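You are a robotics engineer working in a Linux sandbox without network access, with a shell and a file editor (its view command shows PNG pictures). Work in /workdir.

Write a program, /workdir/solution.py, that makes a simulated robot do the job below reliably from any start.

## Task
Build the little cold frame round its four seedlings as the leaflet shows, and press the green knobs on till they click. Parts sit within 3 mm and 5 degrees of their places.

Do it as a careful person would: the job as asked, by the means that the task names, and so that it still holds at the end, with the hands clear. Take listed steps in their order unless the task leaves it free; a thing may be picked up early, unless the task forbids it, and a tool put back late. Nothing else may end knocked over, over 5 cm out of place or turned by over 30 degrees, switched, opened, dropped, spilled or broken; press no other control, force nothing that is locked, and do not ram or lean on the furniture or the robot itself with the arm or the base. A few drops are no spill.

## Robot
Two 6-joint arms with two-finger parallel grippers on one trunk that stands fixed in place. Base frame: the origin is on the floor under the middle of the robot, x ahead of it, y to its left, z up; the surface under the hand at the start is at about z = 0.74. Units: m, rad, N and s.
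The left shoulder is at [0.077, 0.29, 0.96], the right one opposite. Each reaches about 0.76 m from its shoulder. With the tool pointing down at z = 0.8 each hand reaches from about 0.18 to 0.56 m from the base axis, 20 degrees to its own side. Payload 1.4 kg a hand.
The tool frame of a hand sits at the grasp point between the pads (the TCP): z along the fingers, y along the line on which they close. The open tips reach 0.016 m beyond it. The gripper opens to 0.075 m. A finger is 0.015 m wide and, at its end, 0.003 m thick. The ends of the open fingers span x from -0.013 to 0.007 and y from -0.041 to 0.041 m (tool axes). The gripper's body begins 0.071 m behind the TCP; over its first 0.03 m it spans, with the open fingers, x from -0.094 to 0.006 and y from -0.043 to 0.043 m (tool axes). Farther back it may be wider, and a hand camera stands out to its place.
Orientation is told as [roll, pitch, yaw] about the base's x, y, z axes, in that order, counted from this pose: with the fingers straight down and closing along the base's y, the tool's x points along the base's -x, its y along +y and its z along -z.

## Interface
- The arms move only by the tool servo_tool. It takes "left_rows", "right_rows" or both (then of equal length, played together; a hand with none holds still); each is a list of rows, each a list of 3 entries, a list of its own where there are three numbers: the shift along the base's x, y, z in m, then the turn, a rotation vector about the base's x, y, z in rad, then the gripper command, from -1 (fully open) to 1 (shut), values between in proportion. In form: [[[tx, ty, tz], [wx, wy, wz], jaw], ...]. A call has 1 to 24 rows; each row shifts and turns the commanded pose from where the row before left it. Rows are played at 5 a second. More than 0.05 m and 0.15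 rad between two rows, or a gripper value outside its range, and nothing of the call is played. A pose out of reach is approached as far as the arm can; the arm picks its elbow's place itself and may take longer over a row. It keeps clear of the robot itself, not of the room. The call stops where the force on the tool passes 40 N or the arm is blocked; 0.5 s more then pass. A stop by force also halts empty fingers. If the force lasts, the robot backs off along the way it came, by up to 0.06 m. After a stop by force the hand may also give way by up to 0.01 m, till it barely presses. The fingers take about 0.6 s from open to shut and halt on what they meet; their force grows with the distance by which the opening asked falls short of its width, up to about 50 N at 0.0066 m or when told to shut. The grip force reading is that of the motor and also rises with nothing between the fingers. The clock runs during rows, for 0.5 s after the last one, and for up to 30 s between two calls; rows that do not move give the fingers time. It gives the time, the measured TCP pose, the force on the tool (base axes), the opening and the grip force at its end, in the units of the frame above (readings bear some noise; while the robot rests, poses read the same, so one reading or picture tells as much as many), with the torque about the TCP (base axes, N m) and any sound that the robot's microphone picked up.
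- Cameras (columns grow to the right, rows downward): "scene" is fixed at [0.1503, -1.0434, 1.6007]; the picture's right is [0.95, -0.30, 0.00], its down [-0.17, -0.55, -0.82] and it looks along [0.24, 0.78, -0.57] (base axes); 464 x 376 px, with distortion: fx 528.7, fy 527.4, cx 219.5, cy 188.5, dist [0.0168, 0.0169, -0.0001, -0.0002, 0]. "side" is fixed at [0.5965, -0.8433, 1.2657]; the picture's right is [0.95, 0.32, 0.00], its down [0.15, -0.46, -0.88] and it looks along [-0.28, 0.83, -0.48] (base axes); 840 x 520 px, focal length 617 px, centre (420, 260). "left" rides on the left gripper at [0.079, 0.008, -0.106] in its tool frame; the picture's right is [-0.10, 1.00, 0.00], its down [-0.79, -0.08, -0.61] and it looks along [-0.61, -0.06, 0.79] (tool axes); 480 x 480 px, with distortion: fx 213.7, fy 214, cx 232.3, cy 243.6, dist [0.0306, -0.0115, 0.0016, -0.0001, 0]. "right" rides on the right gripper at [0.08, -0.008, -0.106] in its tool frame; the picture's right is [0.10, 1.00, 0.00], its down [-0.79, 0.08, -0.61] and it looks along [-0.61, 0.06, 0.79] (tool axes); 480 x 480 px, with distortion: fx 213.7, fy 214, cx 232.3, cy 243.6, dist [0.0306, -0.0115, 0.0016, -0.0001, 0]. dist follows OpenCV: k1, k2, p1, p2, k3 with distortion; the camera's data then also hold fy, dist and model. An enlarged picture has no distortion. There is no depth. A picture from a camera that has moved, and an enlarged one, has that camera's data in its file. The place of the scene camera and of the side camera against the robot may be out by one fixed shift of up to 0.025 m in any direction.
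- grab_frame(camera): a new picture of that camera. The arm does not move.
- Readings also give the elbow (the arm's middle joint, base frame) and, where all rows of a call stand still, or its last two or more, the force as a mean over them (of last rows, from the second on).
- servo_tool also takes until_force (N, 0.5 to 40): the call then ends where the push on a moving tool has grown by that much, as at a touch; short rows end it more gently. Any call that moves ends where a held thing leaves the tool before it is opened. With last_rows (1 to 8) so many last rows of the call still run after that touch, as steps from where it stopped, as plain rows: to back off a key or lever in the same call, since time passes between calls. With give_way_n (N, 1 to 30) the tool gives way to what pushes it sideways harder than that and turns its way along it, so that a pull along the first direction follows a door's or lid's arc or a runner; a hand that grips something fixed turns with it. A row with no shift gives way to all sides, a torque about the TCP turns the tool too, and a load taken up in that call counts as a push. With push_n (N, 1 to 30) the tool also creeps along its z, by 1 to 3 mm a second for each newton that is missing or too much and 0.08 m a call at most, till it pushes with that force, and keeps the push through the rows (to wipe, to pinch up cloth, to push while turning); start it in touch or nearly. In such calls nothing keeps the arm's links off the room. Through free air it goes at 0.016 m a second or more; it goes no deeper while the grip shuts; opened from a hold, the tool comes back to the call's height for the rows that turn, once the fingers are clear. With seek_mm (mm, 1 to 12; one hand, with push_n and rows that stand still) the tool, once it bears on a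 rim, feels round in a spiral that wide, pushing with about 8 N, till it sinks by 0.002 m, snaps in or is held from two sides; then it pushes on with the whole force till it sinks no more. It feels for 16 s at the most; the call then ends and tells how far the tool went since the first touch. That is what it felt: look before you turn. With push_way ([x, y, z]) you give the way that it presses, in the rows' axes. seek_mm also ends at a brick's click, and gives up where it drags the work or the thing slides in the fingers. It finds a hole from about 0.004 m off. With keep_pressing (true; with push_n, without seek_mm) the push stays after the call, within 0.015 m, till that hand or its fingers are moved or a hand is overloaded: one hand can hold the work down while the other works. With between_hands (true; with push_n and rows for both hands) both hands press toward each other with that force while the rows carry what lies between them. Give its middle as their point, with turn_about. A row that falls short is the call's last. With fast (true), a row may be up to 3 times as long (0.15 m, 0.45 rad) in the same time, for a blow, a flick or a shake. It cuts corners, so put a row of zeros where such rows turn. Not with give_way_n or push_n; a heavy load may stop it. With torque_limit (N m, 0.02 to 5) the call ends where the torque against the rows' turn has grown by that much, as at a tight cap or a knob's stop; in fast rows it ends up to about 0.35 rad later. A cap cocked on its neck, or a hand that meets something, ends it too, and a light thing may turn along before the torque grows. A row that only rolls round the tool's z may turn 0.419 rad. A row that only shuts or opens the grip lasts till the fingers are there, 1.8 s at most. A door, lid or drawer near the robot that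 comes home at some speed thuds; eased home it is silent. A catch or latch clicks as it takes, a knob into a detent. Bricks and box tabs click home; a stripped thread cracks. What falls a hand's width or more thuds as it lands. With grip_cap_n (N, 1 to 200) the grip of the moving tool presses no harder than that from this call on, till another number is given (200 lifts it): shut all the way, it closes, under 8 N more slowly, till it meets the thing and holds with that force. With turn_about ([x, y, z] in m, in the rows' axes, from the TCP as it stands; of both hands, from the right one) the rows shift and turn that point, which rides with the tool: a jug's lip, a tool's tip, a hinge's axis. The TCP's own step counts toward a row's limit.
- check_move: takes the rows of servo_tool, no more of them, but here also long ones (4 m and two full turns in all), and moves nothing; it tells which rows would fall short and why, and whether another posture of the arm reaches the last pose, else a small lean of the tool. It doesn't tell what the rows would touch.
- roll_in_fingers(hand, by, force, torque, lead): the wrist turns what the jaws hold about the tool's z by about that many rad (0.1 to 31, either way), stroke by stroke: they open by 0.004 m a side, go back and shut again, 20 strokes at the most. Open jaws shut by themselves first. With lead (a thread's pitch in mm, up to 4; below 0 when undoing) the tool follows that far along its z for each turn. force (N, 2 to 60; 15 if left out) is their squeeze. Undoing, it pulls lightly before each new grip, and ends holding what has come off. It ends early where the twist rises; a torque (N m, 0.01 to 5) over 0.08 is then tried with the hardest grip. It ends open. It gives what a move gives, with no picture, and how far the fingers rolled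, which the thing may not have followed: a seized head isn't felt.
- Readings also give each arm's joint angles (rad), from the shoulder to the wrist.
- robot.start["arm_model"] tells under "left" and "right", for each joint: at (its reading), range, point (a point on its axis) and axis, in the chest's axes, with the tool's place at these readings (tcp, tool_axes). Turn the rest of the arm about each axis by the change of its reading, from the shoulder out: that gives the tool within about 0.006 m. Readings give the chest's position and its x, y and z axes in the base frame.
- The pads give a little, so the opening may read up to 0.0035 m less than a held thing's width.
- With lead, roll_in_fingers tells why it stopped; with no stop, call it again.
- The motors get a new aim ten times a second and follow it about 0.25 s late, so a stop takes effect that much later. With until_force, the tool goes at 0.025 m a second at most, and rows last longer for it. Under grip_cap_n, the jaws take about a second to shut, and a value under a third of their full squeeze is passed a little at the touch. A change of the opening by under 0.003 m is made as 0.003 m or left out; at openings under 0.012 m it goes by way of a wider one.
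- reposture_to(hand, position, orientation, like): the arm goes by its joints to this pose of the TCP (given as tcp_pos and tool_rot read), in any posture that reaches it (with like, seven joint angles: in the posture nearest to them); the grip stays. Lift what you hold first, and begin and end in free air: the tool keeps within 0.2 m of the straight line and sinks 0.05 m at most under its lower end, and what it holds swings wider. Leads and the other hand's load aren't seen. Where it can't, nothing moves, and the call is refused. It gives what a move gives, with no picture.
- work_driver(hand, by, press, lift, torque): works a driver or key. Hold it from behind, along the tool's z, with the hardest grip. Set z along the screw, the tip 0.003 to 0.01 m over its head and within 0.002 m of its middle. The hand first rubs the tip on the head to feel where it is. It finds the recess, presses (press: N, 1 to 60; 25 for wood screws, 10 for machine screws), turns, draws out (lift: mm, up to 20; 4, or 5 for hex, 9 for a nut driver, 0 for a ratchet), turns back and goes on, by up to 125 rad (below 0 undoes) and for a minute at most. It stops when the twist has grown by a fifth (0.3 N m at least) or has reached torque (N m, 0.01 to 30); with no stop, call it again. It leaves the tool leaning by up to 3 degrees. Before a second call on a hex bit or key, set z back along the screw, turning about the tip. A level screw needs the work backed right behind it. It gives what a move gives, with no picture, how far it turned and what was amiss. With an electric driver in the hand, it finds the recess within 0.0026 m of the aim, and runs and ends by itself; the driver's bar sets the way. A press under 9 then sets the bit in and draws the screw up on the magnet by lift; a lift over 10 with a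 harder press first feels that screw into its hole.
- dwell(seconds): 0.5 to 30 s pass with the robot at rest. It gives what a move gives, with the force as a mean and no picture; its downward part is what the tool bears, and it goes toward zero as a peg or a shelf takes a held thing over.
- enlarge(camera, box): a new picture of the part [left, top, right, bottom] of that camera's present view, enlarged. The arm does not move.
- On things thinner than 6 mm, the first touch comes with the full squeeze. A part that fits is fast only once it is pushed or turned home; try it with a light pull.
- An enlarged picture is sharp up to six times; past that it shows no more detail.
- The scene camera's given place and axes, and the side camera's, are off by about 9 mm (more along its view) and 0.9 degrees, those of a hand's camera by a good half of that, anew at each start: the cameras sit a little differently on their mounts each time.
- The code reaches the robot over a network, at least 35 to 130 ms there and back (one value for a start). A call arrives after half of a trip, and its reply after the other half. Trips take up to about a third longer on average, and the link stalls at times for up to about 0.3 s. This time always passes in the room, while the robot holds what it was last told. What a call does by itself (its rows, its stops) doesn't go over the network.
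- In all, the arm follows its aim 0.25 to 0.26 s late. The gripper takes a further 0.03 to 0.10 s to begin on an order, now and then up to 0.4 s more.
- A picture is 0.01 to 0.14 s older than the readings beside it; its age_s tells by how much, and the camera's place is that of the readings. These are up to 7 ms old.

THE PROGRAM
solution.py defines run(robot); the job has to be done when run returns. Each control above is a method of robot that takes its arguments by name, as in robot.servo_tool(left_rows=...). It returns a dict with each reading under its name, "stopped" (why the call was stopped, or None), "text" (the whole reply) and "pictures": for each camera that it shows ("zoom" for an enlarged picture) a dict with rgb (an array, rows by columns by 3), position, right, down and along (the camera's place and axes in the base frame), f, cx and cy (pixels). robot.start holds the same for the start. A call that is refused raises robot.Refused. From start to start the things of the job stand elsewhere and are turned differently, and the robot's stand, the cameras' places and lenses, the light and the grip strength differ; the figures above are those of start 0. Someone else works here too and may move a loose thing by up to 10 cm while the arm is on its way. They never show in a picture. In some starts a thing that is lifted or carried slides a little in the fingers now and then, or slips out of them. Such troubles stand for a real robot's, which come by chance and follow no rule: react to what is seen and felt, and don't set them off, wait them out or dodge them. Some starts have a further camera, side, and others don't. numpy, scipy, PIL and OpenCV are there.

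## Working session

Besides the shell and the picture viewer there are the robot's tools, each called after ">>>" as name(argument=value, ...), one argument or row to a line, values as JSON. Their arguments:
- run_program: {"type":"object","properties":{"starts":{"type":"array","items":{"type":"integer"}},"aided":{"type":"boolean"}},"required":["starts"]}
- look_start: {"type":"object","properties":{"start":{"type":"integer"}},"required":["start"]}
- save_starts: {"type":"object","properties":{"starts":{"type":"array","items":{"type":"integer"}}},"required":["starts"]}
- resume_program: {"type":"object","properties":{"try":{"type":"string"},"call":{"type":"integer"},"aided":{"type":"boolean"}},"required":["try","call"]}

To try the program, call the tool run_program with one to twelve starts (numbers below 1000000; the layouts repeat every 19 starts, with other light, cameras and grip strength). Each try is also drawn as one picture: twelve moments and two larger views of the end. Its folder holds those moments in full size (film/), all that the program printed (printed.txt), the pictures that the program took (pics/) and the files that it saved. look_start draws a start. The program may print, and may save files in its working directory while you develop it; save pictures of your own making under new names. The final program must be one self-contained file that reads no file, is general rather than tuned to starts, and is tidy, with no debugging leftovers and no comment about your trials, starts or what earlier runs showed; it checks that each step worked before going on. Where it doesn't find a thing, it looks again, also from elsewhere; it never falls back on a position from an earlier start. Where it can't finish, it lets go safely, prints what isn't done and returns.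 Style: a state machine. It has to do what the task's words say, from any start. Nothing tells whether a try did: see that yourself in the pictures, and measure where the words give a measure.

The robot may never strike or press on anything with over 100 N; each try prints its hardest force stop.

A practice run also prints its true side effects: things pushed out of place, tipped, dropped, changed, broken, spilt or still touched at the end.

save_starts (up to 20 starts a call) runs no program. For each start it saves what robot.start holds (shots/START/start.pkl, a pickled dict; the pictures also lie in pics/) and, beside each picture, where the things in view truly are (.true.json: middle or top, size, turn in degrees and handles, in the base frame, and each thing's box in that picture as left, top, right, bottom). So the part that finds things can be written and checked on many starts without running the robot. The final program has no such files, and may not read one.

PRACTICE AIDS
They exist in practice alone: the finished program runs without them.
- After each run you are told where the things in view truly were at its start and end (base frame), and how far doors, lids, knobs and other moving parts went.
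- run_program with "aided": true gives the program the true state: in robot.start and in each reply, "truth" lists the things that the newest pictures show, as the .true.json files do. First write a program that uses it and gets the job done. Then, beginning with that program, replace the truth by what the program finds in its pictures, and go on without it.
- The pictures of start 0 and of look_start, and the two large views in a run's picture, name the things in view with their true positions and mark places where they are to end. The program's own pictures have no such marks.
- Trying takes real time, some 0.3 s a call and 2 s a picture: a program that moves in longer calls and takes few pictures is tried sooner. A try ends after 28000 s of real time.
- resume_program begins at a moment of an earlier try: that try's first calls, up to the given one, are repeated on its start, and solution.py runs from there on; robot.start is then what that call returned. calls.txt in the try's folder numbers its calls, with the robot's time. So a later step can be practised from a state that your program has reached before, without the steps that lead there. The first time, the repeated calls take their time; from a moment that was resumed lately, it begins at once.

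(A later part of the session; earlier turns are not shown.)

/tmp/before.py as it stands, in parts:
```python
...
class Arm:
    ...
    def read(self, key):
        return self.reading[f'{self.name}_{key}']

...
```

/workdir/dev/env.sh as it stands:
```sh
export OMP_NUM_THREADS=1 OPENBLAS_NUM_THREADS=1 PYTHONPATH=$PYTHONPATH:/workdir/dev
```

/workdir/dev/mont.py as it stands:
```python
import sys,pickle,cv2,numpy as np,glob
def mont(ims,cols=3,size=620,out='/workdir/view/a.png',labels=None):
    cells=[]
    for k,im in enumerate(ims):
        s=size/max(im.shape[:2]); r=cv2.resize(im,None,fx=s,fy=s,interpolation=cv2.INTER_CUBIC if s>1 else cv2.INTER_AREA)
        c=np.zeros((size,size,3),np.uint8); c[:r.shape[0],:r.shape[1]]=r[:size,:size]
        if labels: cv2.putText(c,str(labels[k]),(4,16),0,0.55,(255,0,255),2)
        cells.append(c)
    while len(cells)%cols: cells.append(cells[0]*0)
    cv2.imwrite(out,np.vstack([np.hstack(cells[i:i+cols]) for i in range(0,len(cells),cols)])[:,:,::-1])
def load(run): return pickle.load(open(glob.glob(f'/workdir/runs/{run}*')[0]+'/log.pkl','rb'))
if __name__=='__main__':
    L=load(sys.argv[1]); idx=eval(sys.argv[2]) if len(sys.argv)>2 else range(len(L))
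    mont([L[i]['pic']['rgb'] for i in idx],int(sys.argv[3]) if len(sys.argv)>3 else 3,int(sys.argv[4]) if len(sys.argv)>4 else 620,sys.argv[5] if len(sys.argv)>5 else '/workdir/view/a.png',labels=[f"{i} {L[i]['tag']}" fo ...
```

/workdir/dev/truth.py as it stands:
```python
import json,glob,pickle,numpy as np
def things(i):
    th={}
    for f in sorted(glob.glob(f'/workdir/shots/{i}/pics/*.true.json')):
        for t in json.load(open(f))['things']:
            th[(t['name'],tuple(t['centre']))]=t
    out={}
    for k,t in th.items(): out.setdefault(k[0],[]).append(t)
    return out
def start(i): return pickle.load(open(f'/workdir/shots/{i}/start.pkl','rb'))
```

View /workdir/view/a.png

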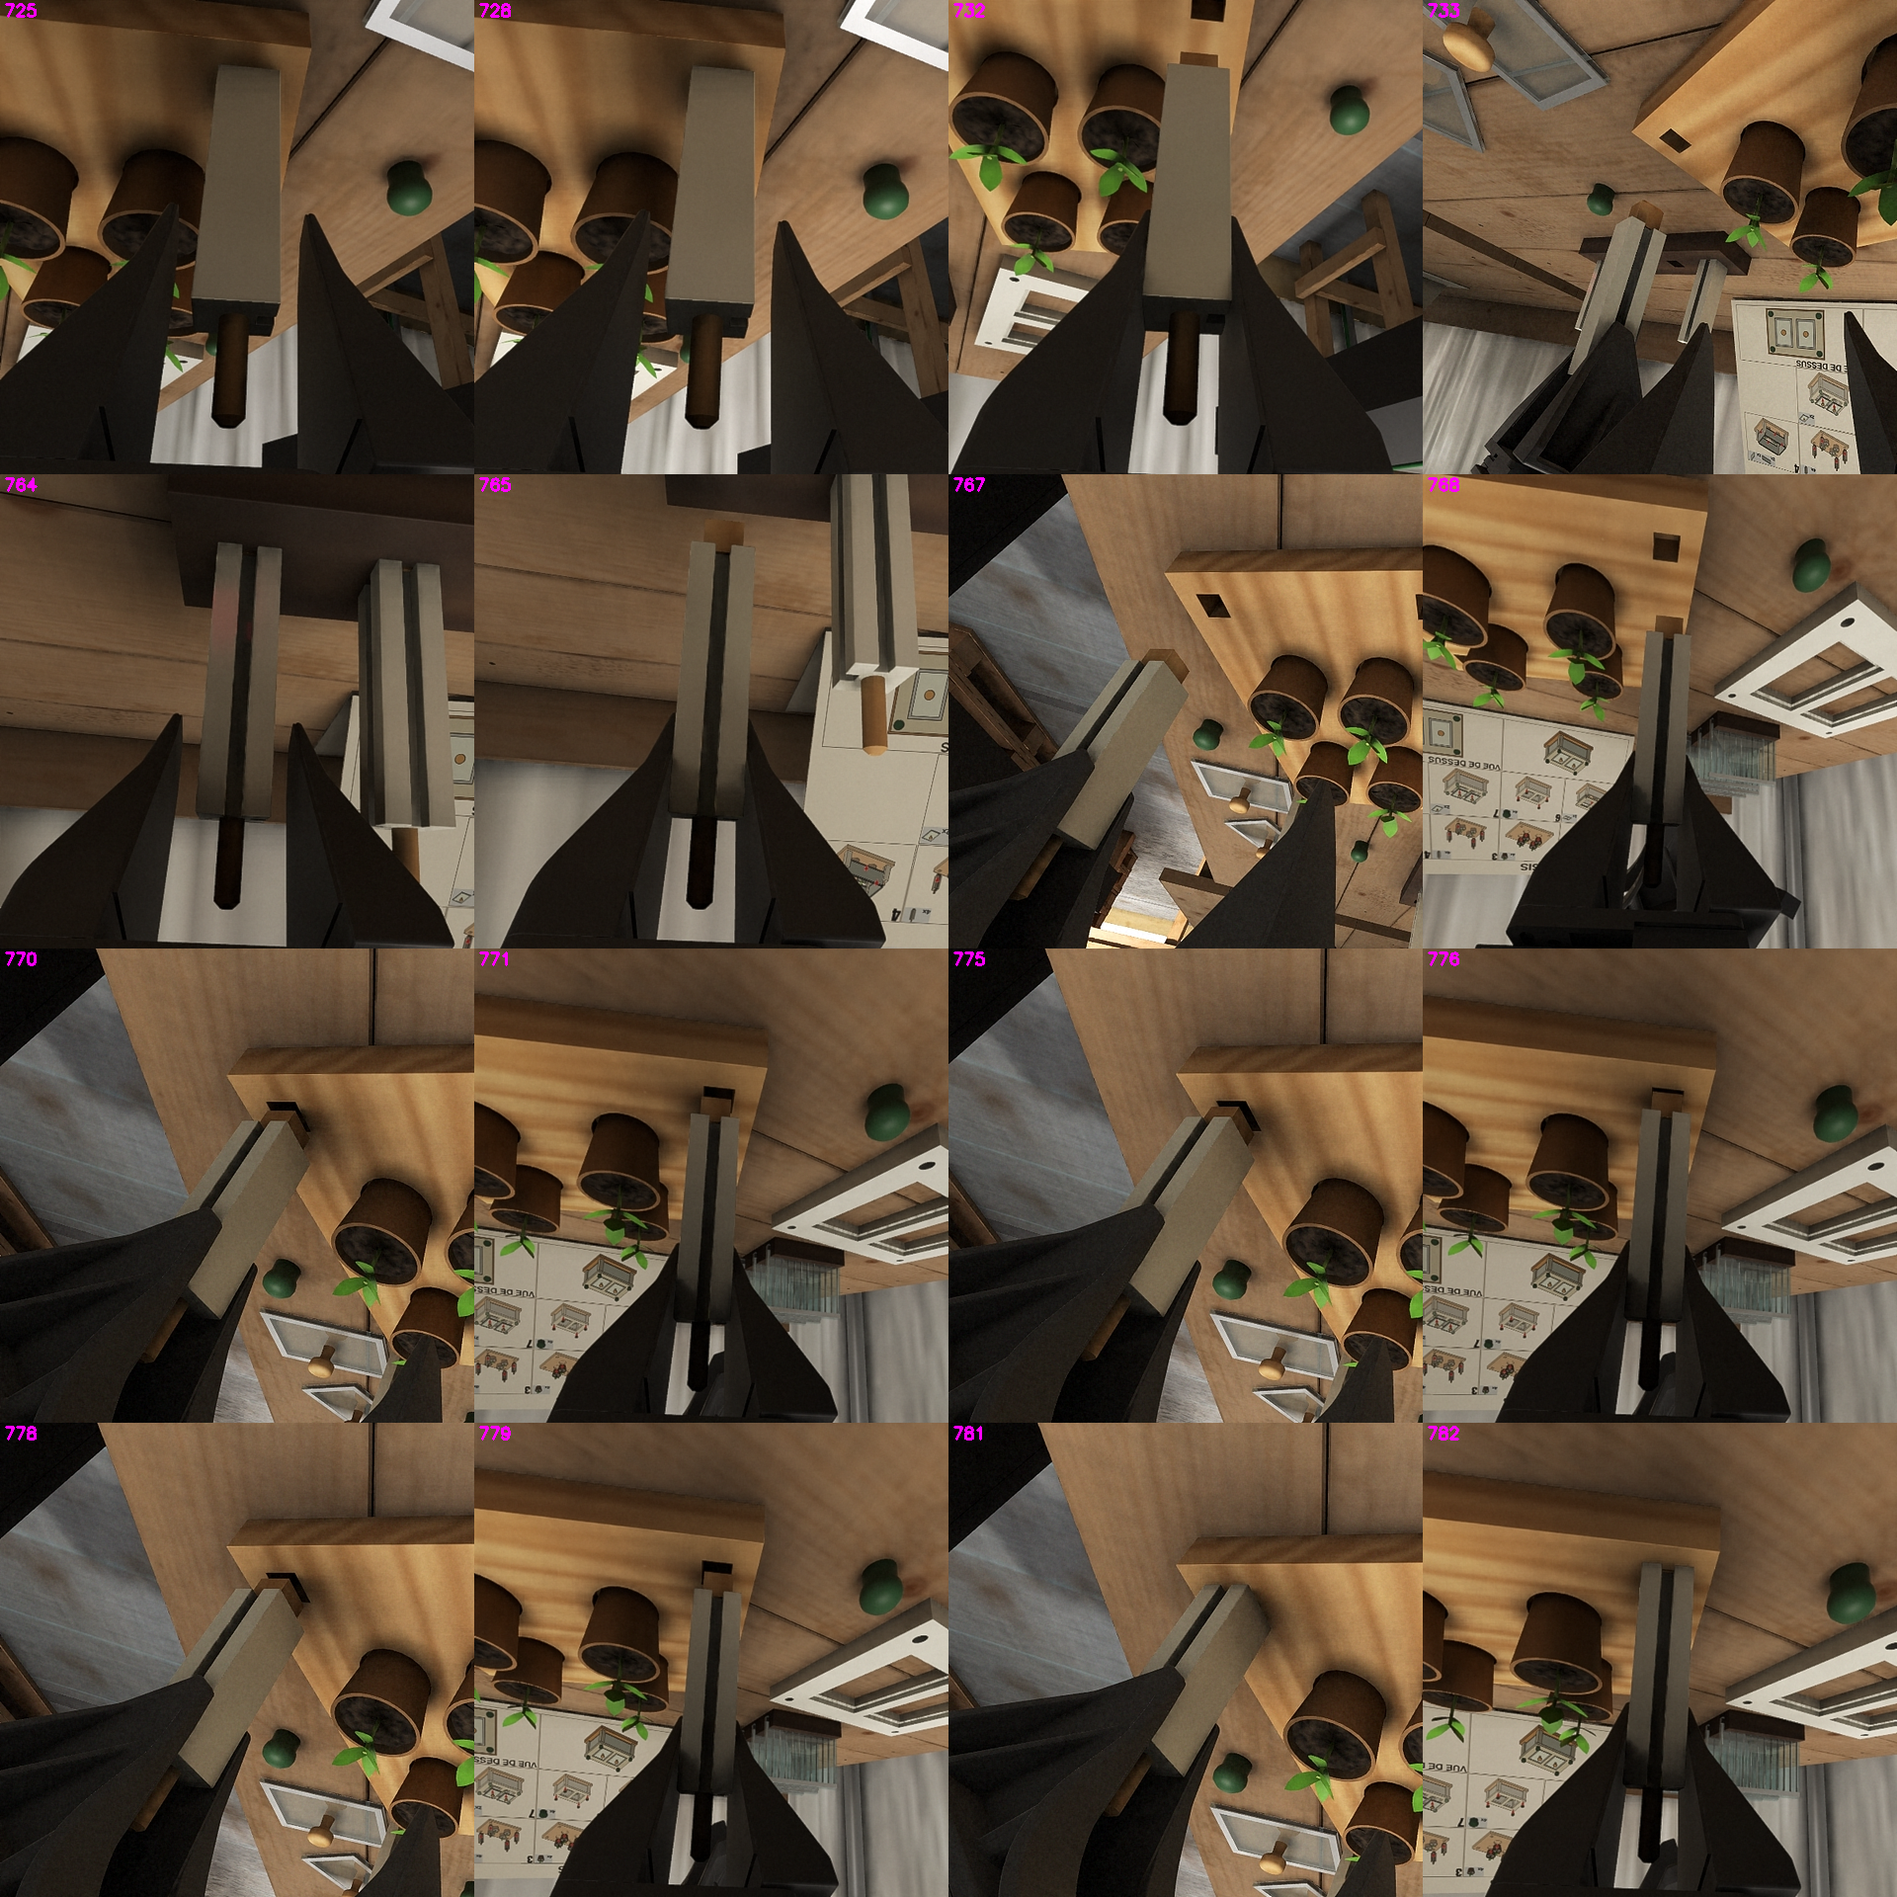

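```bash
cd /workdir; md5sum solution.py; wc -l solution.py; ls; ls dev; cat dev/util.py; cat dev/pv.py; du -sh /workdir
```

```text
2f8903222bbd078ac5dd15c9c3ada989  solution.py
2397 solution.py
dev
pics
runs
shots
solution.py
src
src_058
src_062
src_065
src_071
start0
view
a3.py
build.py
e1.py
ed.py
env.sh
fv.py
fz.py
k1.py
lint.py
lo.py
mem.py
mont.py
pv.py
rm.py
sh.py
sp.py
suffix.py
t1.py
t2.py
top.py
tq.sh
tr.sh
truth.py
util.py
win.py
zv.py
import sys,time,glob,pickle; sys.path.insert(0,'/workdir/src')
import importlib,os
_last=sorted(glob.glob('/workdir/src/[a-z]_*.py'))[-1]
globals().update({k:v for k,v in vars(importlib.import_module(os.path.basename(_last)[:-3])).items() if not k.startswith('__')})
from mont import mont
import truth
exec(open('/workdir/dev/suffix.py').read())
def log(run):
    f=open(glob.glob(f'/workdir/runs/{run}')[0]+'/log.pkl','rb'); L=[]
    while True:
        try: L.append(pickle.load(f))
        except EOFError: return L
def data(run): return pickle.load(open(glob.glob(f'/workdir/runs/{run}')[0]+'/data.pkl','rb'))
def loadfit(run,k):
    fr,th,vs,ot=load(f'/workdir/runs/{run}/fits/{k:04d}.pkl')
    for v in vs: v.rgb=v.picture['rgb'].astype(np.float32)
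    return fr,th,vs,ot
def crop(view,points,size=620,things=(),others=(),pad=8):
    p=view.project(np.array(points))[0]; c=(p.min(0)+p.max(0))/2; h=np.ptp(p,axis=0).max()/2+pad; s=size/(2*h)
    M=np.array([[s,0,(h-c[0])*s],[0,s,(h-c[1])*s]]); im=cv2.warpAffine(view.picture['rgb'],M,(size,size),flags=cv2.INTER_CUBIC)
    for k,t in enumerate(things):
        e=visible_edges(t,view,others)
        for q in view.project(carry(t.pose,e[:,:3]))[0]:
            cv2.circle(im,tuple(np.clip((M@np.r_[q,1])*8,-1e5,1e5).astype(int)),8,(255,0,255) if k==0 else (0,90,255),-1,cv2.LINE_AA,3)
    return im
def rectify(view,pose,xr,zr,y=0,res=8):
    X,Z=np.meshgrid(np.arange(xr[0],xr[1],1/res),np.arange(zr[1],zr[0],-1/res))
    p=view.project(carry(pose,np.stack([X,0*X+y,Z],-1).reshape(-1,3)*MM))[0].reshape(X.shape+(2,)).astype(np.float32)
    im=cv2.remap(view.picture['rgb'],p,None,cv2.INTER_CUBIC)
    for x in range(int(xr[0])//10*10,int(xr[1]),10): cv2.line(im,(int((x-xr[0])*res),0),(int((x-xr[0])*res),14),(255,0,0)); cv2.putText(im,str(x),(int((x-xr[0])*res),26),0,.4,(255,0,0))
    for z in range(int(zr[0])//10*10,int(zr[1]),10): cv2.line(im,(0,int((zr[1]-z)*res)),(14,int((zr[1]-z)*res)),(255,0,0)); cv2.putText(im,str(z),(14,int((zr[1]-z)*res)),0,.4,(255,0,0))
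    return im
def loadjob(run,n):
    name,n,job=load(f'/workdir/runs/{run}/snaps/{n}.pkl')
    for a in job.arms:
        if not hasattr(a,'first_joints'): a.errors[GIVE]-=USUAL_GIVE
        e,a.errors=a.errors,0*a.errors; a.postures=a.sample_postures(); a.errors=e; a.hand.__dict__.setdefault('doubt', Hand(a.hand.pose, a.joints[2]).doubt)
    job.__dict__.setdefault('ways_home',{})
    return job
def say(m): return m and '%s %s g%.0f -> %s L%.0f'%(m.arm.name,m.thing.kind,180-lean(m.grasp)/DEG,(m.seat.pose[:3,3]*1000).round(),lean(m.seat.pose)/DEG)
def picture(run,call):
    calls=[int(l.split()[0]) for l in open(f'/workdir/runs/{run}/calls.txt') if 'enlarge' in l]
    p=sorted(p for p in glob.glob(f'/workdir/runs/{run}/pics/*.png') if '/000_' not in p)[calls.index(call)]
    d=json.load(open(p[:-3]+'json')); d['rgb']=cv2.imread(p)[...,::-1].copy(); return d
from util import *
run=sys.argv[1]; cs=[int(c) for c in sys.argv[2:]]
mont([picture(run,c)['rgb'] for c in cs],4,480,labels=cs)
1.2G	/workdir
```

```bash
cd /workdir; ls runs | tail -20; ls runs/071_start203; ls runs/071_start203/pics | head -8; ls runs/071_start203/pics | wc -l; sed -n 715,800p runs/071_start203/calls.txt | cut -c1-260
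```

```text
069_start188
069_start189
069_start190
069_start191
069_start192
069_start193
070_start194
070_start195
071_start196
071_start197
071_start198
071_start199
071_start200
071_start201
071_start202
071_start203
071_start204
071_start205
071_start206
071_start207
calls.txt
film
film.png
pics
printed.txt
solution.py
000_left.json
000_left.png
000_right.json
000_right.png
000_scene.json
000_scene.png
000_side.json
000_side.png
1158
715 856.6 s enlarge
716 857.5 s servo_tool
717 858.5 s servo_tool
718 859.4 s servo_tool
719 860.3 s servo_tool
720 860.5 s enlarge
721 861.4 s servo_tool
722 862.3 s servo_tool
723 863.2 s servo_tool
724 864.0 s servo_tool
725 864.1 s enlarge
726 865.2 s servo_tool
727 866.3 s servo_tool
728 866.5 s enlarge
729 870.1 s servo_tool
730 875.3 s servo_tool
731 878.3 s servo_tool
732 878.4 s enlarge
733 878.6 s enlarge
734 888.6 s servo_tool
735 888.8 s enlarge
736 888.9 s enlarge
737 890.1 s servo_tool
738 890.9 s servo_tool
739 891.8 s servo_tool
740 891.9 s enlarge
741 892.1 s enlarge
742 894.5 s servo_tool
743 895.3 s servo_tool
744 896.2 s servo_tool
745 897.0 s servo_tool
746 897.2 s enlarge
747 897.3 s enlarge
748 906.8 s servo_tool
749 907.6 s servo_tool
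750 908.4 s servo_tool
751 909.3 s servo_tool
752 909.6 s enlarge
753 909.7 s enlarge
754 918.4 s servo_tool
755 919.5 s servo_tool
756 920.3 s servo_tool
757 921.2 s servo_tool
758 921.4 s enlarge
759 921.5 s enlarge
760 930.6 s servo_tool
761 931.6 s servo_tool
762 932.4 s servo_tool
763 933.3 s servo_tool
764 933.5 s enlarge
765 933.6 s enlarge
766 942.8 s servo_tool
767 942.9 s enlarge
768 943.1 s enlarge
769 944.7 s servo_tool
770 944.9 s enlarge
771 945.1 s enlarge
772 947.2 s servo_tool
773 948.0 s servo_tool
774 948.9 s servo_tool
775 949.0 s enlarge
776 949.2 s enlarge
777 950.8 s servo_tool
778 951.0 s enlarge
779 951.1 s enlarge
780 952.2 s servo_tool
781 952.3 s enlarge
782 952.5 s enlarge
783 960.5 s servo_tool
784 961.3 s servo_tool
785 963.7 s servo_tool
786 968.6 s servo_tool
787 971.0 s servo_tool
788 972.0 s servo_tool
789 973.2 s servo_tool
790 978.0 s servo_tool
791 979.9 s servo_tool
792 980.0 s enlarge
793 983.1 s servo_tool
794 983.2 s enlarge
795 984.5 s servo_tool
796 984.6 s enlarge
797 990.1 s servo_tool
798 991.3 s servo_tool
799 991.4 s enlarge
800 993.1 s servo_tool
```

```bash
cd /workdir; cat src/g_job.py
```

```text
from f_plan import *

# ----------------------------------------------------------------------------
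# The job, as a state machine: each state is a method that returns the next one.
#
#   wake -> survey -> choose -> grasp -> carry -> insert -> (press) -> release -> verify -> choose ...
#   grasp -> slide or lay_down -> choose;  choose -> inspect -> choose;  choose -> finish -> report
#   after a setback: recover -> choose -> survey, or give_up -> finish -> report
# ----------------------------------------------------------------------------

SETBACKS, PRESSES, SLACK_GRIP = 14, 3, 2.0


class Lost(Trouble):
    """A thing is not where it should be."""

    def __init__(self, thing):
        super().__init__(f'the {thing.kind} is not where it should be', thing)


def is_flat(thing):
    return thing.kind not in ('pot', 'knob', 'lid')


def grip_doubt(thing, size=1.0):
    """How a held thing may lie otherwise between the pads."""
    sway = 0.2 if is_flat(thing) else size
    return spread(2 * size, 0.25, 2 * size, sway, 2 * size, sway, about=inverse(thing.offset))


def seat_doubt(thing):
    """How a thing may stand otherwise where it has been put."""
    return spread(1, 1, 1, 1, 1, 1 * bool(thing.shape.symmetry))


def straighten(thing):
    """A flat thing lies flat between the pads: takes the rest out of its offset in the hand."""
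    if is_flat(thing):
        tool = inverse(thing.offset)
        axis = np.eye(3)[abs(tool[:3, 1]).argmax()]
        axis *= axis @ tool[:3, 1] / abs(axis @ tool[:3, 1])
        thing.offset = inverse(stepped(tool, [*-axis * (axis @ tool[:3, 3]), *np.cross(tool[:3, 1], axis)]))


def off_middle(thing, offset, grasp):
    """How far a thing at this offset in the hand lies from the middle between the pads."""
    return Thing(thing.kind, offset).mark()[1] if thing.kind == 'knob' else (offset @ grasp)[1, 3]


def foot_misses(thing, goal):
    """For the corners of the thing's foot: the way from where they would be at the goal to where they are."""
    corners = np.vstack(thing.shape.solids)
    foot = corners[corners[:, 2] < corners[:, 2].min() + 1 * MM] * ((1, 1, 1) if thing.shape.symmetry else (0, 0, 1))
    return carry(thing.pose, foot) - carry(goal, foot)


def level_miss(thing, goal):
    return norm(foot_misses(thing, goal)[:, :2]).max()


def sits_on(thing, seat):
    """Whether the thing is in its seat, turned any of the ways that look alike."""
    off, symmetry = inverse(seat.pose) @ thing.pose, thing.shape.symmetry or 1e-6
    turned = (heading(off) + symmetry / 2) % symmetry - symmetry / 2
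    return norm(off[:3, 3]) < 3 * MM and np.hypot(lean(off), turned) < 5 * DEG


def has_clicked(arm):
    return 'snap' in arm.heard or 'click' in arm.heard


class Job(Planner):
    def __init__(self, robot):
        super().__init__(robot)
        self.move, self.origin, self.goal, self.anchor = None, None, None, None
        self.troubles, self.surveys, self.surveyed, self.lost = [], 0, False, []
        self.unpressed, self.clicked = [], set()
        self.unchecked = [['pot'], ['pot', 'post'], ['lid']]

    def run(self):
        """Any fault in a state counts as a setback, so that the job never ends with a part in a hand."""
        state = self.wake
        while state:
            try:
                state = state()
            except Trouble as trouble:
                state = self.set_back(trouble)
            except Exception as error:
                state = self.set_back(Trouble(f'a step could not be worked out: {error}'))

    def set_back(self, trouble):
        """Notes a trouble, and gives the state that follows it."""
        print(f'Setback: {trouble}.')
        self.troubles.append(trouble.with_traceback(None))
        if len(self.troubles) <= SETBACKS:
            return self.recover
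        return self.give_up if len(self.troubles) == SETBACKS + 1 else self.report

    # Before the building.

    def wake(self):
        """Calibrates each arm by looking at the base from many postures."""
        self.park_both()
        sightings, tips, misfits, self.base = [], {}, np.zeros(0), None
        for arm in self.arms:
            self.find_base(arm)
            for count, _ in enumerate(self.tour(arm, self.varied_postures(arm, 7 + len(self.troubles)))):
                if arm not in tips and (seen := self.sight_fingers(arm)) is not None:
                    tips[arm] = seen
                view = self.look(arm, self.base.corners(), 25)
                pose = self.sight_base(view)
                if pose is not None:
                    pose = pose @ turn('z', np.pi * (pose[:2, 0] @ self.base.pose[:2, 0] < 0))
                    sightings.append((arm, arm.read_joints(), inverse(view.pose) @ pose))
                if sightings and (count == 1 or count >= 6):
                    misfits = self.calibrate(sightings, tips)
            self.park(arm)
        if len(tips) < 2 or (misfits < 6).sum() < 0.8 * max(14, len(misfits)):
            raise Trouble('the arms are not calibrated')
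        self.things.append(self.base)
        self.lay_out_seats()
        return self.survey

    def half_table(self, arm):
        return grid(np.arange(0.24, 0.8, 0.04), np.arange(-0.1, 0.6, 0.04) * -arm.side, [TABLE])

    def find_base(self, arm):
        middle = grid(np.arange(0.3, 0.6, 0.04), np.arange(-0.15, 0.3, 0.04), [TABLE])
        for _ in self.tour(arm, self.cover(arm, middle, 3 + len(self.troubles))):
            pose = self.sight_base(self.look(arm))
            if pose is not None:
                self.base = self.base or Thing('base', upright(pose, TABLE + BOARD * MM))
                return
        raise Trouble('the base is not to be seen')

    def survey(self):
        """Finds whatever is not known yet, and the holders anew. Each survey looks from more places than the last."""
        self.surveys += 1
        self.park_both()
        views = []
        for arm in self.arms:
            arm.opening = 0.0
            views += [self.look(arm) for _ in self.tour(arm, self.cover(arm, self.half_table(arm), min(3 + self.surveys, 7)))]
            self.park(arm)
        for holder in [self.base] + self.racks():
            self.find_again(holder, views)
        for kind in GREENS:
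            spots = Spots(kind, views)
            self.lost += [thing for thing in self.loose(kind) if thing not in self.lost and spots.votes(thing.mark()[None]) < Spots.LEAST]
        for kind in self.missing():
            self.spot(kind, views)
        if self.missing():
            raise Trouble(f'a {self.missing()[0]} is not to be seen')
        for rack in self.racks():
            if len(self.riders(rack)) > 1:
                self.check_rack(rack)
        if self.table is None:
            self.outline_table()
        for thing in list(self.lost):
            if self.seek(thing, views, [other for other in self.things if other not in self.lost]):
                self.lost.remove(thing)
        if self.lost:
            raise Trouble(f'a {self.lost[0].kind} is not to be found')
        self.surveyed = True
        return self.choose

    # One part after another.

    def choose(self):
        self.move = None
        if not self.surveyed:
            return self.survey
        if any('pop' in arm.heard for arm in self.arms):
            self.unpressed = [seat for seat in self.seats['knob'] if seat.part]
        for arm in self.arms:
            arm.heard = ''
        kind = next((kind for kind in self.seats if self.free_seats(kind)), None)
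        if self.unpressed:
            self.move = self.plan_press(self.unpressed[0])
        elif self.unchecked and not any(map(self.free_seats, self.unchecked[0])):
            return self.inspect
        elif kind:
            self.move = (self.plan_righting() or self.plan_freeing() or self.plan_slide(kind) or self.plan_clearing()
                         or self.plan_move(kind) or kind == 'knob' and self.plan_fetch())
            if not self.move:
                raise Trouble(f'no grasp gets a {kind} to its place', self.loose(kind)[0])
        return self.grasp if self.move else self.finish

    def reach(self, arm, tool, rise):
        """Takes the hand to a height above the tool pose."""
        postures = arm.posture(shift(z=np.array([0, rise])) @ tool)[0]
        self.make_way(arm, postures)
        if not self.travel(arm, postures[1]):
            raise Trouble(f'the {arm.name} arm finds no clear way')

    def observe(self, arms, thing, freedom, holder, points, sure):
        return self.match([self.look(arm, points, 25) for arm in arms], thing, freedom, holder, sure)

    def sight(self, arms, thing, size=1.0):
        """Measures a thing that stands on the table or in its holder. Tells whether it is there."""
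        return self.observe(arms, thing, size * holder_doubt(thing), thing.parent, thing.corners(), CERTAIN * (size >= 1))[0] >= FOUND

    def close_in(self):
        """Takes the open hand round the thing. A knob's lean hardly shows, so there the hand only follows its head."""
        arm, thing, grasp, _ = self.move
        planned, lift, eyes = Thing(thing.kind, standing(thing.pose)), HANDLING[thing.kind].lift, [arm]

        def tool():
            return (shift(*thing.mark() - planned.mark()) @ planned.pose if thing.kind == 'knob' else standing(thing.pose)) @ grasp

        self.reach(arm, tool(), lift)
        if not self.sight(eyes, thing):
            eyes.append(self.other(arm))
            self.watch(eyes[1], thing.corners(), 40 * DEG, past=self.riders(self.base))
            if not self.sight(eyes, thing):
                raise Lost(thing)
            self.reach(arm, tool(), lift)
        for _ in range(3):
            arm.bring(tool(), until_force=12)
            self.sight(eyes, thing, 0.4)
            miss = norm((tool() - arm.hand.pose)[:3, 3] * (1, 1, 0.7))
            if miss < 1.8 * MM:
                return
        if miss > 6 * MM:
            raise Trouble(f'the {arm.name} hand does not get round the {thing.kind}', thing)

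    def grasp(self):
        arm, thing, grasp, seat = self.move
        handling = handling_at(thing.kind, thing.pose) if seat else HANDLING[thing.kind]
        arm.opening = handling.opening + 2 * abs(off_middle(thing, inverse(grasp), grasp))
        self.close_in()
        offset = inverse(arm.hand.pose) @ thing.pose
        arm.grip(0.0, grip_cap_n=HANDLING[thing.kind].squeeze)
        self.check_hold(arm, thing)
        if seat and not isinstance(seat, Seat):
            return self.slide
        if seat in self.unpressed:
            self.anchor = arm.hand.pose
            return self.press
        self.origin, lift = Seat(thing.kind, standing(thing.offset), thing.parent), self.lift(thing)
        thing.parent, thing.offset = arm.hand, shift(y=-off_middle(thing, offset, grasp)) @ offset
        arm.held = thing
        self.unseat(thing)
        stop = arm.glide([[0, 0, height, 0, 0, 0] for height in np.linspace(0, lift, int(lift / 0.04) + 2)[1:]])
        if stop:
            raise Trouble(f'the lift of the {thing.kind} was stopped: {stop}')
        return self.carry if seat else self.lay_down

    def lay_down(self):
        """Lays a fetched knob down in the open, and has the table surveyed for how it lies."""
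        self.go_aside()
        self.let_go(*self.move[:2])
        self.lost, self.surveyed = [self.move.thing], False
        return self.choose

    def slide(self):
        arm, handle, _, goal = self.move
        holder = handle.parent or handle
        start, home = holder.pose, self.home(holder)
        self.shifts[holder] += 1
        poses = stepped(start, np.linspace(0, 1, 11)[1:, None] * step_between(start, goal.pose))
        arm.glide(step_between(arm.hand.pose, poses @ inverse(start) @ arm.hand.pose))
        holder.offset = poses[-2]
        arm.grip(HANDLING[handle.kind].opening)
        arm.rise(HANDLING[handle.kind].lift)
        try:
            if holder is not self.base:
                self.check_rack(holder)
            elif not self.sight([arm], holder, 1.5):
                raise Lost(holder)
        finally:
            self.ways_home[holder] = inverse(holder.pose) @ home
        return self.choose

    def holds(self, arm, thing):
        """Whether the fingers, once at rest, are on the thing. One that is carried may have slid till they hold a narrower part of it."""
        if arm.read('grasp_force') < SLACK_GRIP:
            arm.grip(arm.opening)
        width = HANDLING[thing.kind].width
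        widest = width + (2 if self.move.seat else 7) * MM
        narrowest = max(1.5 * MM, (0.5 if arm.held else 0.8) * width - 0.5 * MM)
        return narrowest < arm.read('width') < widest and arm.read('grasp_force') >= SLACK_GRIP

    def check_hold(self, arm, thing):
        if not self.holds(arm, thing):
            raise Lost(thing)

    def turn_costs(self, seat, turns):
        """What it costs to bring the part to the seat as it is held, for each of the ways to turn it there."""
        arm, thing = self.move[:2]
        opening = HANDLING[thing.kind].width + 2 * RELEASE_GAP
        return rate(arm, seat.pose @ turns @ inverse(thing.offset), seat.hover, opening, self.fixtures(thing), 0.1)

    def best_turn(self, seat):
        """How to turn the held part at the seat, or None if the arm can't bring it there."""
        handling = HANDLING[self.move.thing.kind]
        turns = turn('z', np.array(handling.turns) * 2 * np.pi / handling.grasps.shape[1])
        costs = self.turn_costs(seat, turns)
        return Node(turns[costs.argmin()], seat) if np.isfinite(costs.min()) else None

    def carry(self):
        arm, thing, _, seat = self.move
        self.check_hold(arm, thing)
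        straighten(thing)
        self.observe([arm], thing, grip_doubt(thing), None, thing.corners(), FOUND)
        self.goal = self.best_turn(seat)
        if not self.goal:
            raise Trouble(f'the {thing.kind} can not be brought to its place as it is held')
        self.reach(arm, self.goal.pose @ inverse(thing.offset), seat.hover)
        if seat.parent:
            self.watch(self.other(arm), self.scene_points(), 35 * DEG)
        return self.insert

    def scene_points(self):
        """Corners of a box around the seat and the part that hangs over it."""
        thing, seat = self.move.thing, self.move.seat
        corners = np.vstack(thing.shape.solids)
        half = np.maximum(abs(corners[:, :2]).max(0) + 0.012, 0.055 if thing.kind == 'knob' else 0.04)
        return carry(self.goal.pose, block(*half, (-0.01, seat.entry + min(corners[:, 2].max(), 0.05))))

    def measure(self, size=1.0):
        """Measures the part against its seat, with the cameras of both hands. Gives its matching share."""
        arm, thing, _, seat = self.move
        if arm.held:
            self.check_hold(arm, thing)
            straighten(thing)
        freedom = grip_doubt(thing, size) if arm.held else seat_doubt(thing)
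        points = np.vstack([self.scene_points(), thing.corners()])
        sure = (CERTAIN if size >= 1 else CONFIRMED) if arm.held else 0.0
        share, holder_share = self.observe(self.arms if seat.parent else [arm], thing, freedom, seat.parent, points, sure)
        if seat.parent and holder_share < FOUND:
            raise Lost(seat.parent)
        return share

    def align(self, offset, tolerance):
        """Brings the held part to an offset from its seat."""
        arm, thing = self.move[:2]
        for attempt in range(7):
            goal = offset @ self.goal.pose
            poised = norm((thing.pose - goal)[:3, 2]) < 3 * DEG and abs((thing.pose - goal)[2, 3]) < 2 * MM
            if poised and level_miss(thing, goal) < tolerance * (1 + 0.1 * attempt):
                return
            arm.bring(goal @ inverse(thing.offset), until_force=10)
            self.measure(0.5)

    def height(self):
        """How far the part's foot is above its seat, at the highest."""
        return foot_misses(self.move.thing, self.goal.pose)[:, 2].max()

    def lower(self):
        """Lets the part down, at first only into the mouth of its seat. Tells whether it has gone all the way; else it is raised again.

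        A part that is held up makes the soft wrist swerve, but a pane turns between the pads instead, so it is looked at.
        A hand that merely trails its command is sent on.
        """
        arm, thing, _, seat = self.move
        self.anchor, orders = arm.hand.pose, []
        home, deep = HANDLING[thing.kind].home, seat.entry > 0.05
        mouth, inside = max(seat.entry - (11 if deep else 7) * MM, -3 * MM), max(seat.entry - 2.5 * MM, 4.5 * MM)

        def sink(level, force):
            orders.append(self.height() - level)
            return arm.rise(-orders[-1], until_force=force), norm((arm.hand.pose - self.anchor)[:2, 3])

        stop, swerve = sink(mouth, 8)
        if self.height() > inside and swerve < 1.6 * MM and arm.load() < 4:
            stop, swerve = sink(mouth, 8)
        if not (stop or deep) and 1 * MM < self.height() < inside and swerve < 3 * MM:
            sink(-3 * MM, 8)
        self.measure(0.7)
        for force in (8, 10) if deep else [10]:
            if home < self.height() < seat.entry - 3 * MM and level_miss(thing, self.goal.pose) < 4.5 * MM:
                sink(-3 * MM, force)
                self.measure(0.7)
        rests = not seat.parent and home < self.height() < 12 * MM and sink(-3 * MM, 8)[0]
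        if rests or has_clicked(arm) or self.height() < home and level_miss(thing, self.goal.pose) < 9 * MM:
            return True
        arm.rise(min(sum(orders), seat.entry + 18 * MM - self.height()) + 2 * MM)
        return False

    def aim(self, attempt):
        """Where to try the seat: each time a little farther from where the cameras have it.

        A knob that meets its peg swerves the way that the fingers point, so it is aimed short.
        """
        ahead = self.move.arm.hand.pose[:2, 2] * (self.move.thing.kind == 'knob')
        aside = 0.3 * max(attempt - 1, 0) * np.array([np.cos(2.4 * attempt), np.sin(2.4 * attempt)]) - 3 * min(norm(ahead), 0.6) * ahead
        return shift(*aside * MM, self.move.seat.entry + 3 * MM)

    def take_stock(self, anew=False):
        """Measures the held part afresh. If it is hard to see, or with anew, the other hand looks from elsewhere."""
        arm, thing, _, seat = self.move
        if anew or self.measure() < CONFIRMED:
            if seat.parent:
                self.watch(self.other(arm), self.scene_points(), 35 * DEG, anew=True)
            if self.measure() < FOUND:
                raise Trouble(f'the {thing.kind} does not lie in the hand as it should')

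    def insert(self):
        """Tries the seat till the part goes in."""
        arm, thing, _, seat = self.move
        self.take_stock()
        if 'pane' in thing.kind:
            self.align(shift(z=seat.hover), 1.5 * MM)
        for attempt in range(9):
            self.align(self.aim(attempt), 1.0 * MM if seat.parent and thing.kind != 'pot' else 1.4 * MM)
            if self.lower():
                return self.press if seat in self.seats['knob'] and (has_clicked(arm) or not thing.leans()) else self.release
            self.take_stock(anew=attempt % 3 == 2)
            if np.isinf(self.turn_costs(seat, self.goal.offset[None])):
                break
        raise Trouble(f'the {thing.kind} does not go in')

    def press(self):
        """Pushes the knob down, harder and harder, till it clicks. One that has clicked before may stay silent."""
        arm, seat = self.move.arm, self.move.seat
        for force in (6, 11, 16, 20, 24, 27, 30, 33, 35, 35):
            if has_clicked(arm) or arm.bear(force, self.anchor):
                break
        for _ in range(5):
            if arm.load() > 3:
                arm.bear(1, self.anchor)
        if has_clicked(arm):
            self.clicked.add(seat)
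            self.unpressed = [other for other in self.unpressed if other is not seat]
        elif seat in self.unpressed:
            self.unpressed.remove(seat)
            self.failures.append(self.move)
        return self.release

    def release(self):
        arm, thing, _, seat = self.move
        arm.grip(HANDLING[thing.kind].width + 2 * RELEASE_GAP)
        arm.held = None
        thing.ride(seat.parent)
        arm.rise(min(seat.hover, 0.06))
        return self.choose if seat.part is thing else self.verify

    def verify(self):
        """Checks that the part stays where it was put, from further places before it is taken to be amiss."""
        arm, thing, _, seat = self.move
        final, seen = seat in self.seats[thing.kind], False
        for elevation in (None, 55, 35):
            if elevation:
                self.watch(arm, self.scene_points(), elevation * DEG, anew=True)
            thing.offset = seat.offset @ self.goal.offset
            seen = self.measure() >= CONFIRMED
            if seen and (not final or thing.kind == 'knob' or sits_on(thing, seat)):
                break
        else:
            raise Trouble(f'the {thing.kind} is not in its place') if seen else Lost(thing)
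        if not final:
            self.put_aside.add(thing)
            return self.choose
        if thing.kind == 'knob' and seat not in self.clicked:
            self.unpressed += [seat] * PRESSES
        seat.part = thing
        if thing.kind == 'frame':
            self.top_out(seat)
        return self.choose

    def inspect(self):
        """Looks a finished step over with both hands. A part that has come out of its place is put in anew."""
        seats = [seat for kind in self.unchecked[0] for seat in self.seats[kind]]
        points = np.vstack([seats[0].parent.corners()] + [seat.part.corners()[::8] for seat in seats])
        for elevation, anew in ((45, False), (65, True)):
            for arm in self.arms:
                self.watch(arm, points, elevation * DEG, anew)
            views = [self.look(arm, points, 25) for arm in self.arms]
            shares = [self.match(views, seat.part, seat_doubt(seat.part), seat.parent)[0] for seat in seats]
            seats = [seat for seat, share in zip(seats, shares) if share < CONFIRMED or not sits_on(seat.part, seat)]
            if not seats:
                self.unchecked.pop(0)
                return self.choose
        thing = seats[0].part
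        self.unseat(thing)
        raise Lost(thing)

    # Setbacks, and the end.

    def refuge(self):
        """Where to put the held part down: as near as can be to where it came from, and not where that has failed."""
        thing = self.move.thing
        failed = [move.seat.pose for move in self.failures if move.thing is thing and move.seat]

        def effort(stop):
            return norm((stop.pose - self.origin.pose)[:3, 3]) + any(norm((stop.pose - pose)[:3, 3]) < 0.01 for pose in failed)

        return next(filter(self.best_turn, sorted([self.origin] + self.stops(thing), key=effort)[:40]), None)

    def go_aside(self):
        """Takes the held part over a free place on the table, as upright as the hand can hold it there."""
        arm, thing = self.move[:2]
        x, y, costs = np.reshape([(*stop.pose[:2, 3], stop.cost) for stop in self.table_stops(thing)[::3]], (-1, 3)).T
        tools = hand_pose(np.c_[x, y, 0 * x], np.arctan2(y + 0.3 * arm.side, x), np.array(TILTS)[:, None] * DEG)
        tools = shift(z=TABLE - carry(tools @ thing.offset, np.vstack(thing.shape.solids))[..., 2].min(-1)) @ tools
        costs = costs + lean(tools @ thing.offset) / (5 * DEG) + rate(arm, tools, 0.04, HANDLING[thing.kind].opening, self.fixtures(thing))
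        if np.isfinite(costs).any():
            self.reach(arm, tools.reshape(-1, 4, 4)[costs.argmin()], 0.04)

    def recover(self):
        """Frees the hand, putting a held part down, and has the table surveyed anew."""
        lost, self.surveyed = [self.troubles[-1].thing], False
        if not self.seats:
            return self.wake
        if self.move:
            arm, thing, _, seat = self.move
            self.failures.append(self.move)
            near_seat = seat and norm((thing.pose - seat.pose)[:2, 3]) < 0.02
            arm.grip(arm.opening)
            if arm.held and self.holds(arm, thing):
                if near_seat:
                    arm.rise(np.clip(seat.pose[2, 3] + seat.hover - thing.pose[2, 3], 0, seat.hover))
                refuge = seat and self.refuge()
                if refuge:
                    self.move = self.move._replace(seat=refuge)
                    return self.carry
                self.go_aside()
            elif arm.held and near_seat:
                return self.release
            lost += [thing] * bool(arm.held)
            self.let_go(arm, thing)
        self.lost = [thing for thing in self.loose(*SEATS) if thing in self.lost + lost]
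        return self.choose

    def let_go(self, arm, thing):
        """Opens the hand and takes it clear. A part that it still holds is first let down till it rests."""
        handling = HANDLING[thing.kind]
        if arm.held:
            if self.holds(arm, thing):
                arm.rise(TABLE - 3 * MM - thing.corners()[:, 2].min(), until_force=6)
            arm.held, thing.parent, thing.offset = None, self.origin.parent, self.origin.offset
        arm.grip(handling.opening)
        arm.rise(np.clip(0.96 - arm.hand.pose[2, 3], 0, handling.lift))

    def give_up(self):
        print('Stopped after too many setbacks.')
        if self.move:
            self.let_go(*self.move[:2])
        return self.finish

    def finish(self):
        """Takes the hands clear."""
        self.park_both()
        return self.report

    def report(self):
        left = [f'{len(self.free_seats(kind))} x {kind}' for kind in self.seats if self.free_seats(kind)]
        if self.unpressed or any(seat.part and seat not in self.clicked for seat in self.seats.get('knob', [])):
            left.append('a knob may be loose')
        if left or not self.seats:
            print(f'Not done: {", ".join(left) or "all of it"}.')
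        else:
            print('Done: all parts are in their places, and each knob has clicked.')
        return None


def run(robot):
    Job(robot).run()
```

```bash
cd /workdir/dev; . ./env.sh; ls ../runs/071_start203/pics | sed -n '9,14p;1150,1158p'; grep -c enlarge ../runs/071_start203/calls.txt; ls ../runs/071_start203/pics/*.png | wc -l; cat ../runs/071_start203/printed.txt; cat mont.py; grep -v -e enlarge -e servo_tool ../runs/071_start203/calls.txt | head
```

```text
005_zoom.json
005_zoom.png
008_zoom.json
008_zoom.png
009_zoom.json
009_zoom.png
989_zoom.png
991_zoom.json
991_zoom.png
995_zoom.json
995_zoom.png
997_zoom.json
997_zoom.png
999_zoom.json
999_zoom.png
575
579
Setback: the long pane does not go in.
Setback: a long pane is not to be found.
Setback: a long pane is not to be found.
Setback: a long pane is not to be found.
Setback: a long pane is not to be found.
Setback: a long pane is not to be found.
Setback: a long pane is not to be found.
Setback: a long pane is not to be found.
Setback: a long pane is not to be found.
Setback: a long pane is not to be found.
Setback: a long pane is not to be found.
Setback: a long pane is not to be found.
Setback: a long pane is not to be found.
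Setback: a long pane is not to be found.
Setback: a long pane is not to be found.
Stopped after too many setbacks.
Not done: 1 x long pane, 1 x frame, 4 x knob, 2 x lid.
import sys,pickle,cv2,numpy as np,glob
def mont(ims,cols=3,size=620,out='/workdir/view/a.png',labels=None):
    cells=[]
    for k,im in enumerate(ims):
        s=size/max(im.shape[:2]); r=cv2.resize(im,None,fx=s,fy=s,interpolation=cv2.INTER_CUBIC if s>1 else cv2.INTER_AREA)
        c=np.zeros((size,size,3),np.uint8); c[:r.shape[0],:r.shape[1]]=r[:size,:size]
        if labels: cv2.putText(c,str(labels[k]),(4,16),0,0.55,(255,0,255),2)
        cells.append(c)
    while len(cells)%cols: cells.append(cells[0]*0)
    cv2.imwrite(out,np.vstack([np.hstack(cells[i:i+cols]) for i in range(0,len(cells),cols)])[:,:,::-1])
def load(run): return pickle.load(open(glob.glob(f'/workdir/runs/{run}*')[0]+'/log.pkl','rb'))
if __name__=='__main__':
    L=load(sys.argv[1]); idx=eval(sys.argv[2]) if len(sys.argv)>2 else range(len(L))
    mont([L[i]['pic']['rgb'] for i in idx],int(sys.argv[3]) if len(sys.argv)>3 else 3,int(sys.argv[4]) if len(sys.argv)>4 else 620,sys.argv[5] if len(sys.argv)>5 else '/workdir/view/a.png',labels=[f"{i} {L[i]['tag']}" for i in idx])
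```

```bash
cd /workdir/dev; . ./env.sh; python - <<'E'
s=open('util.py').read()
s=s.replace("""p=sorted(p for p in glob.glob(f'/workdir/runs/{run}/pics/*.png') if '/000_' not in p)[calls.index(call)]""","""p=sorted((p for p in glob.glob(f'/workdir/runs/{run}/pics/*.png') if '/000_' not in p),key=lambda p:int(os.path.basename(p).split('_')[0]))[calls.index(call)]""")
open('util.py','w').write(s)
E
python pv.py 071_start203 715 720 725 728 732 733 735 736 740 741 746 747
```

```text
(no output)
```

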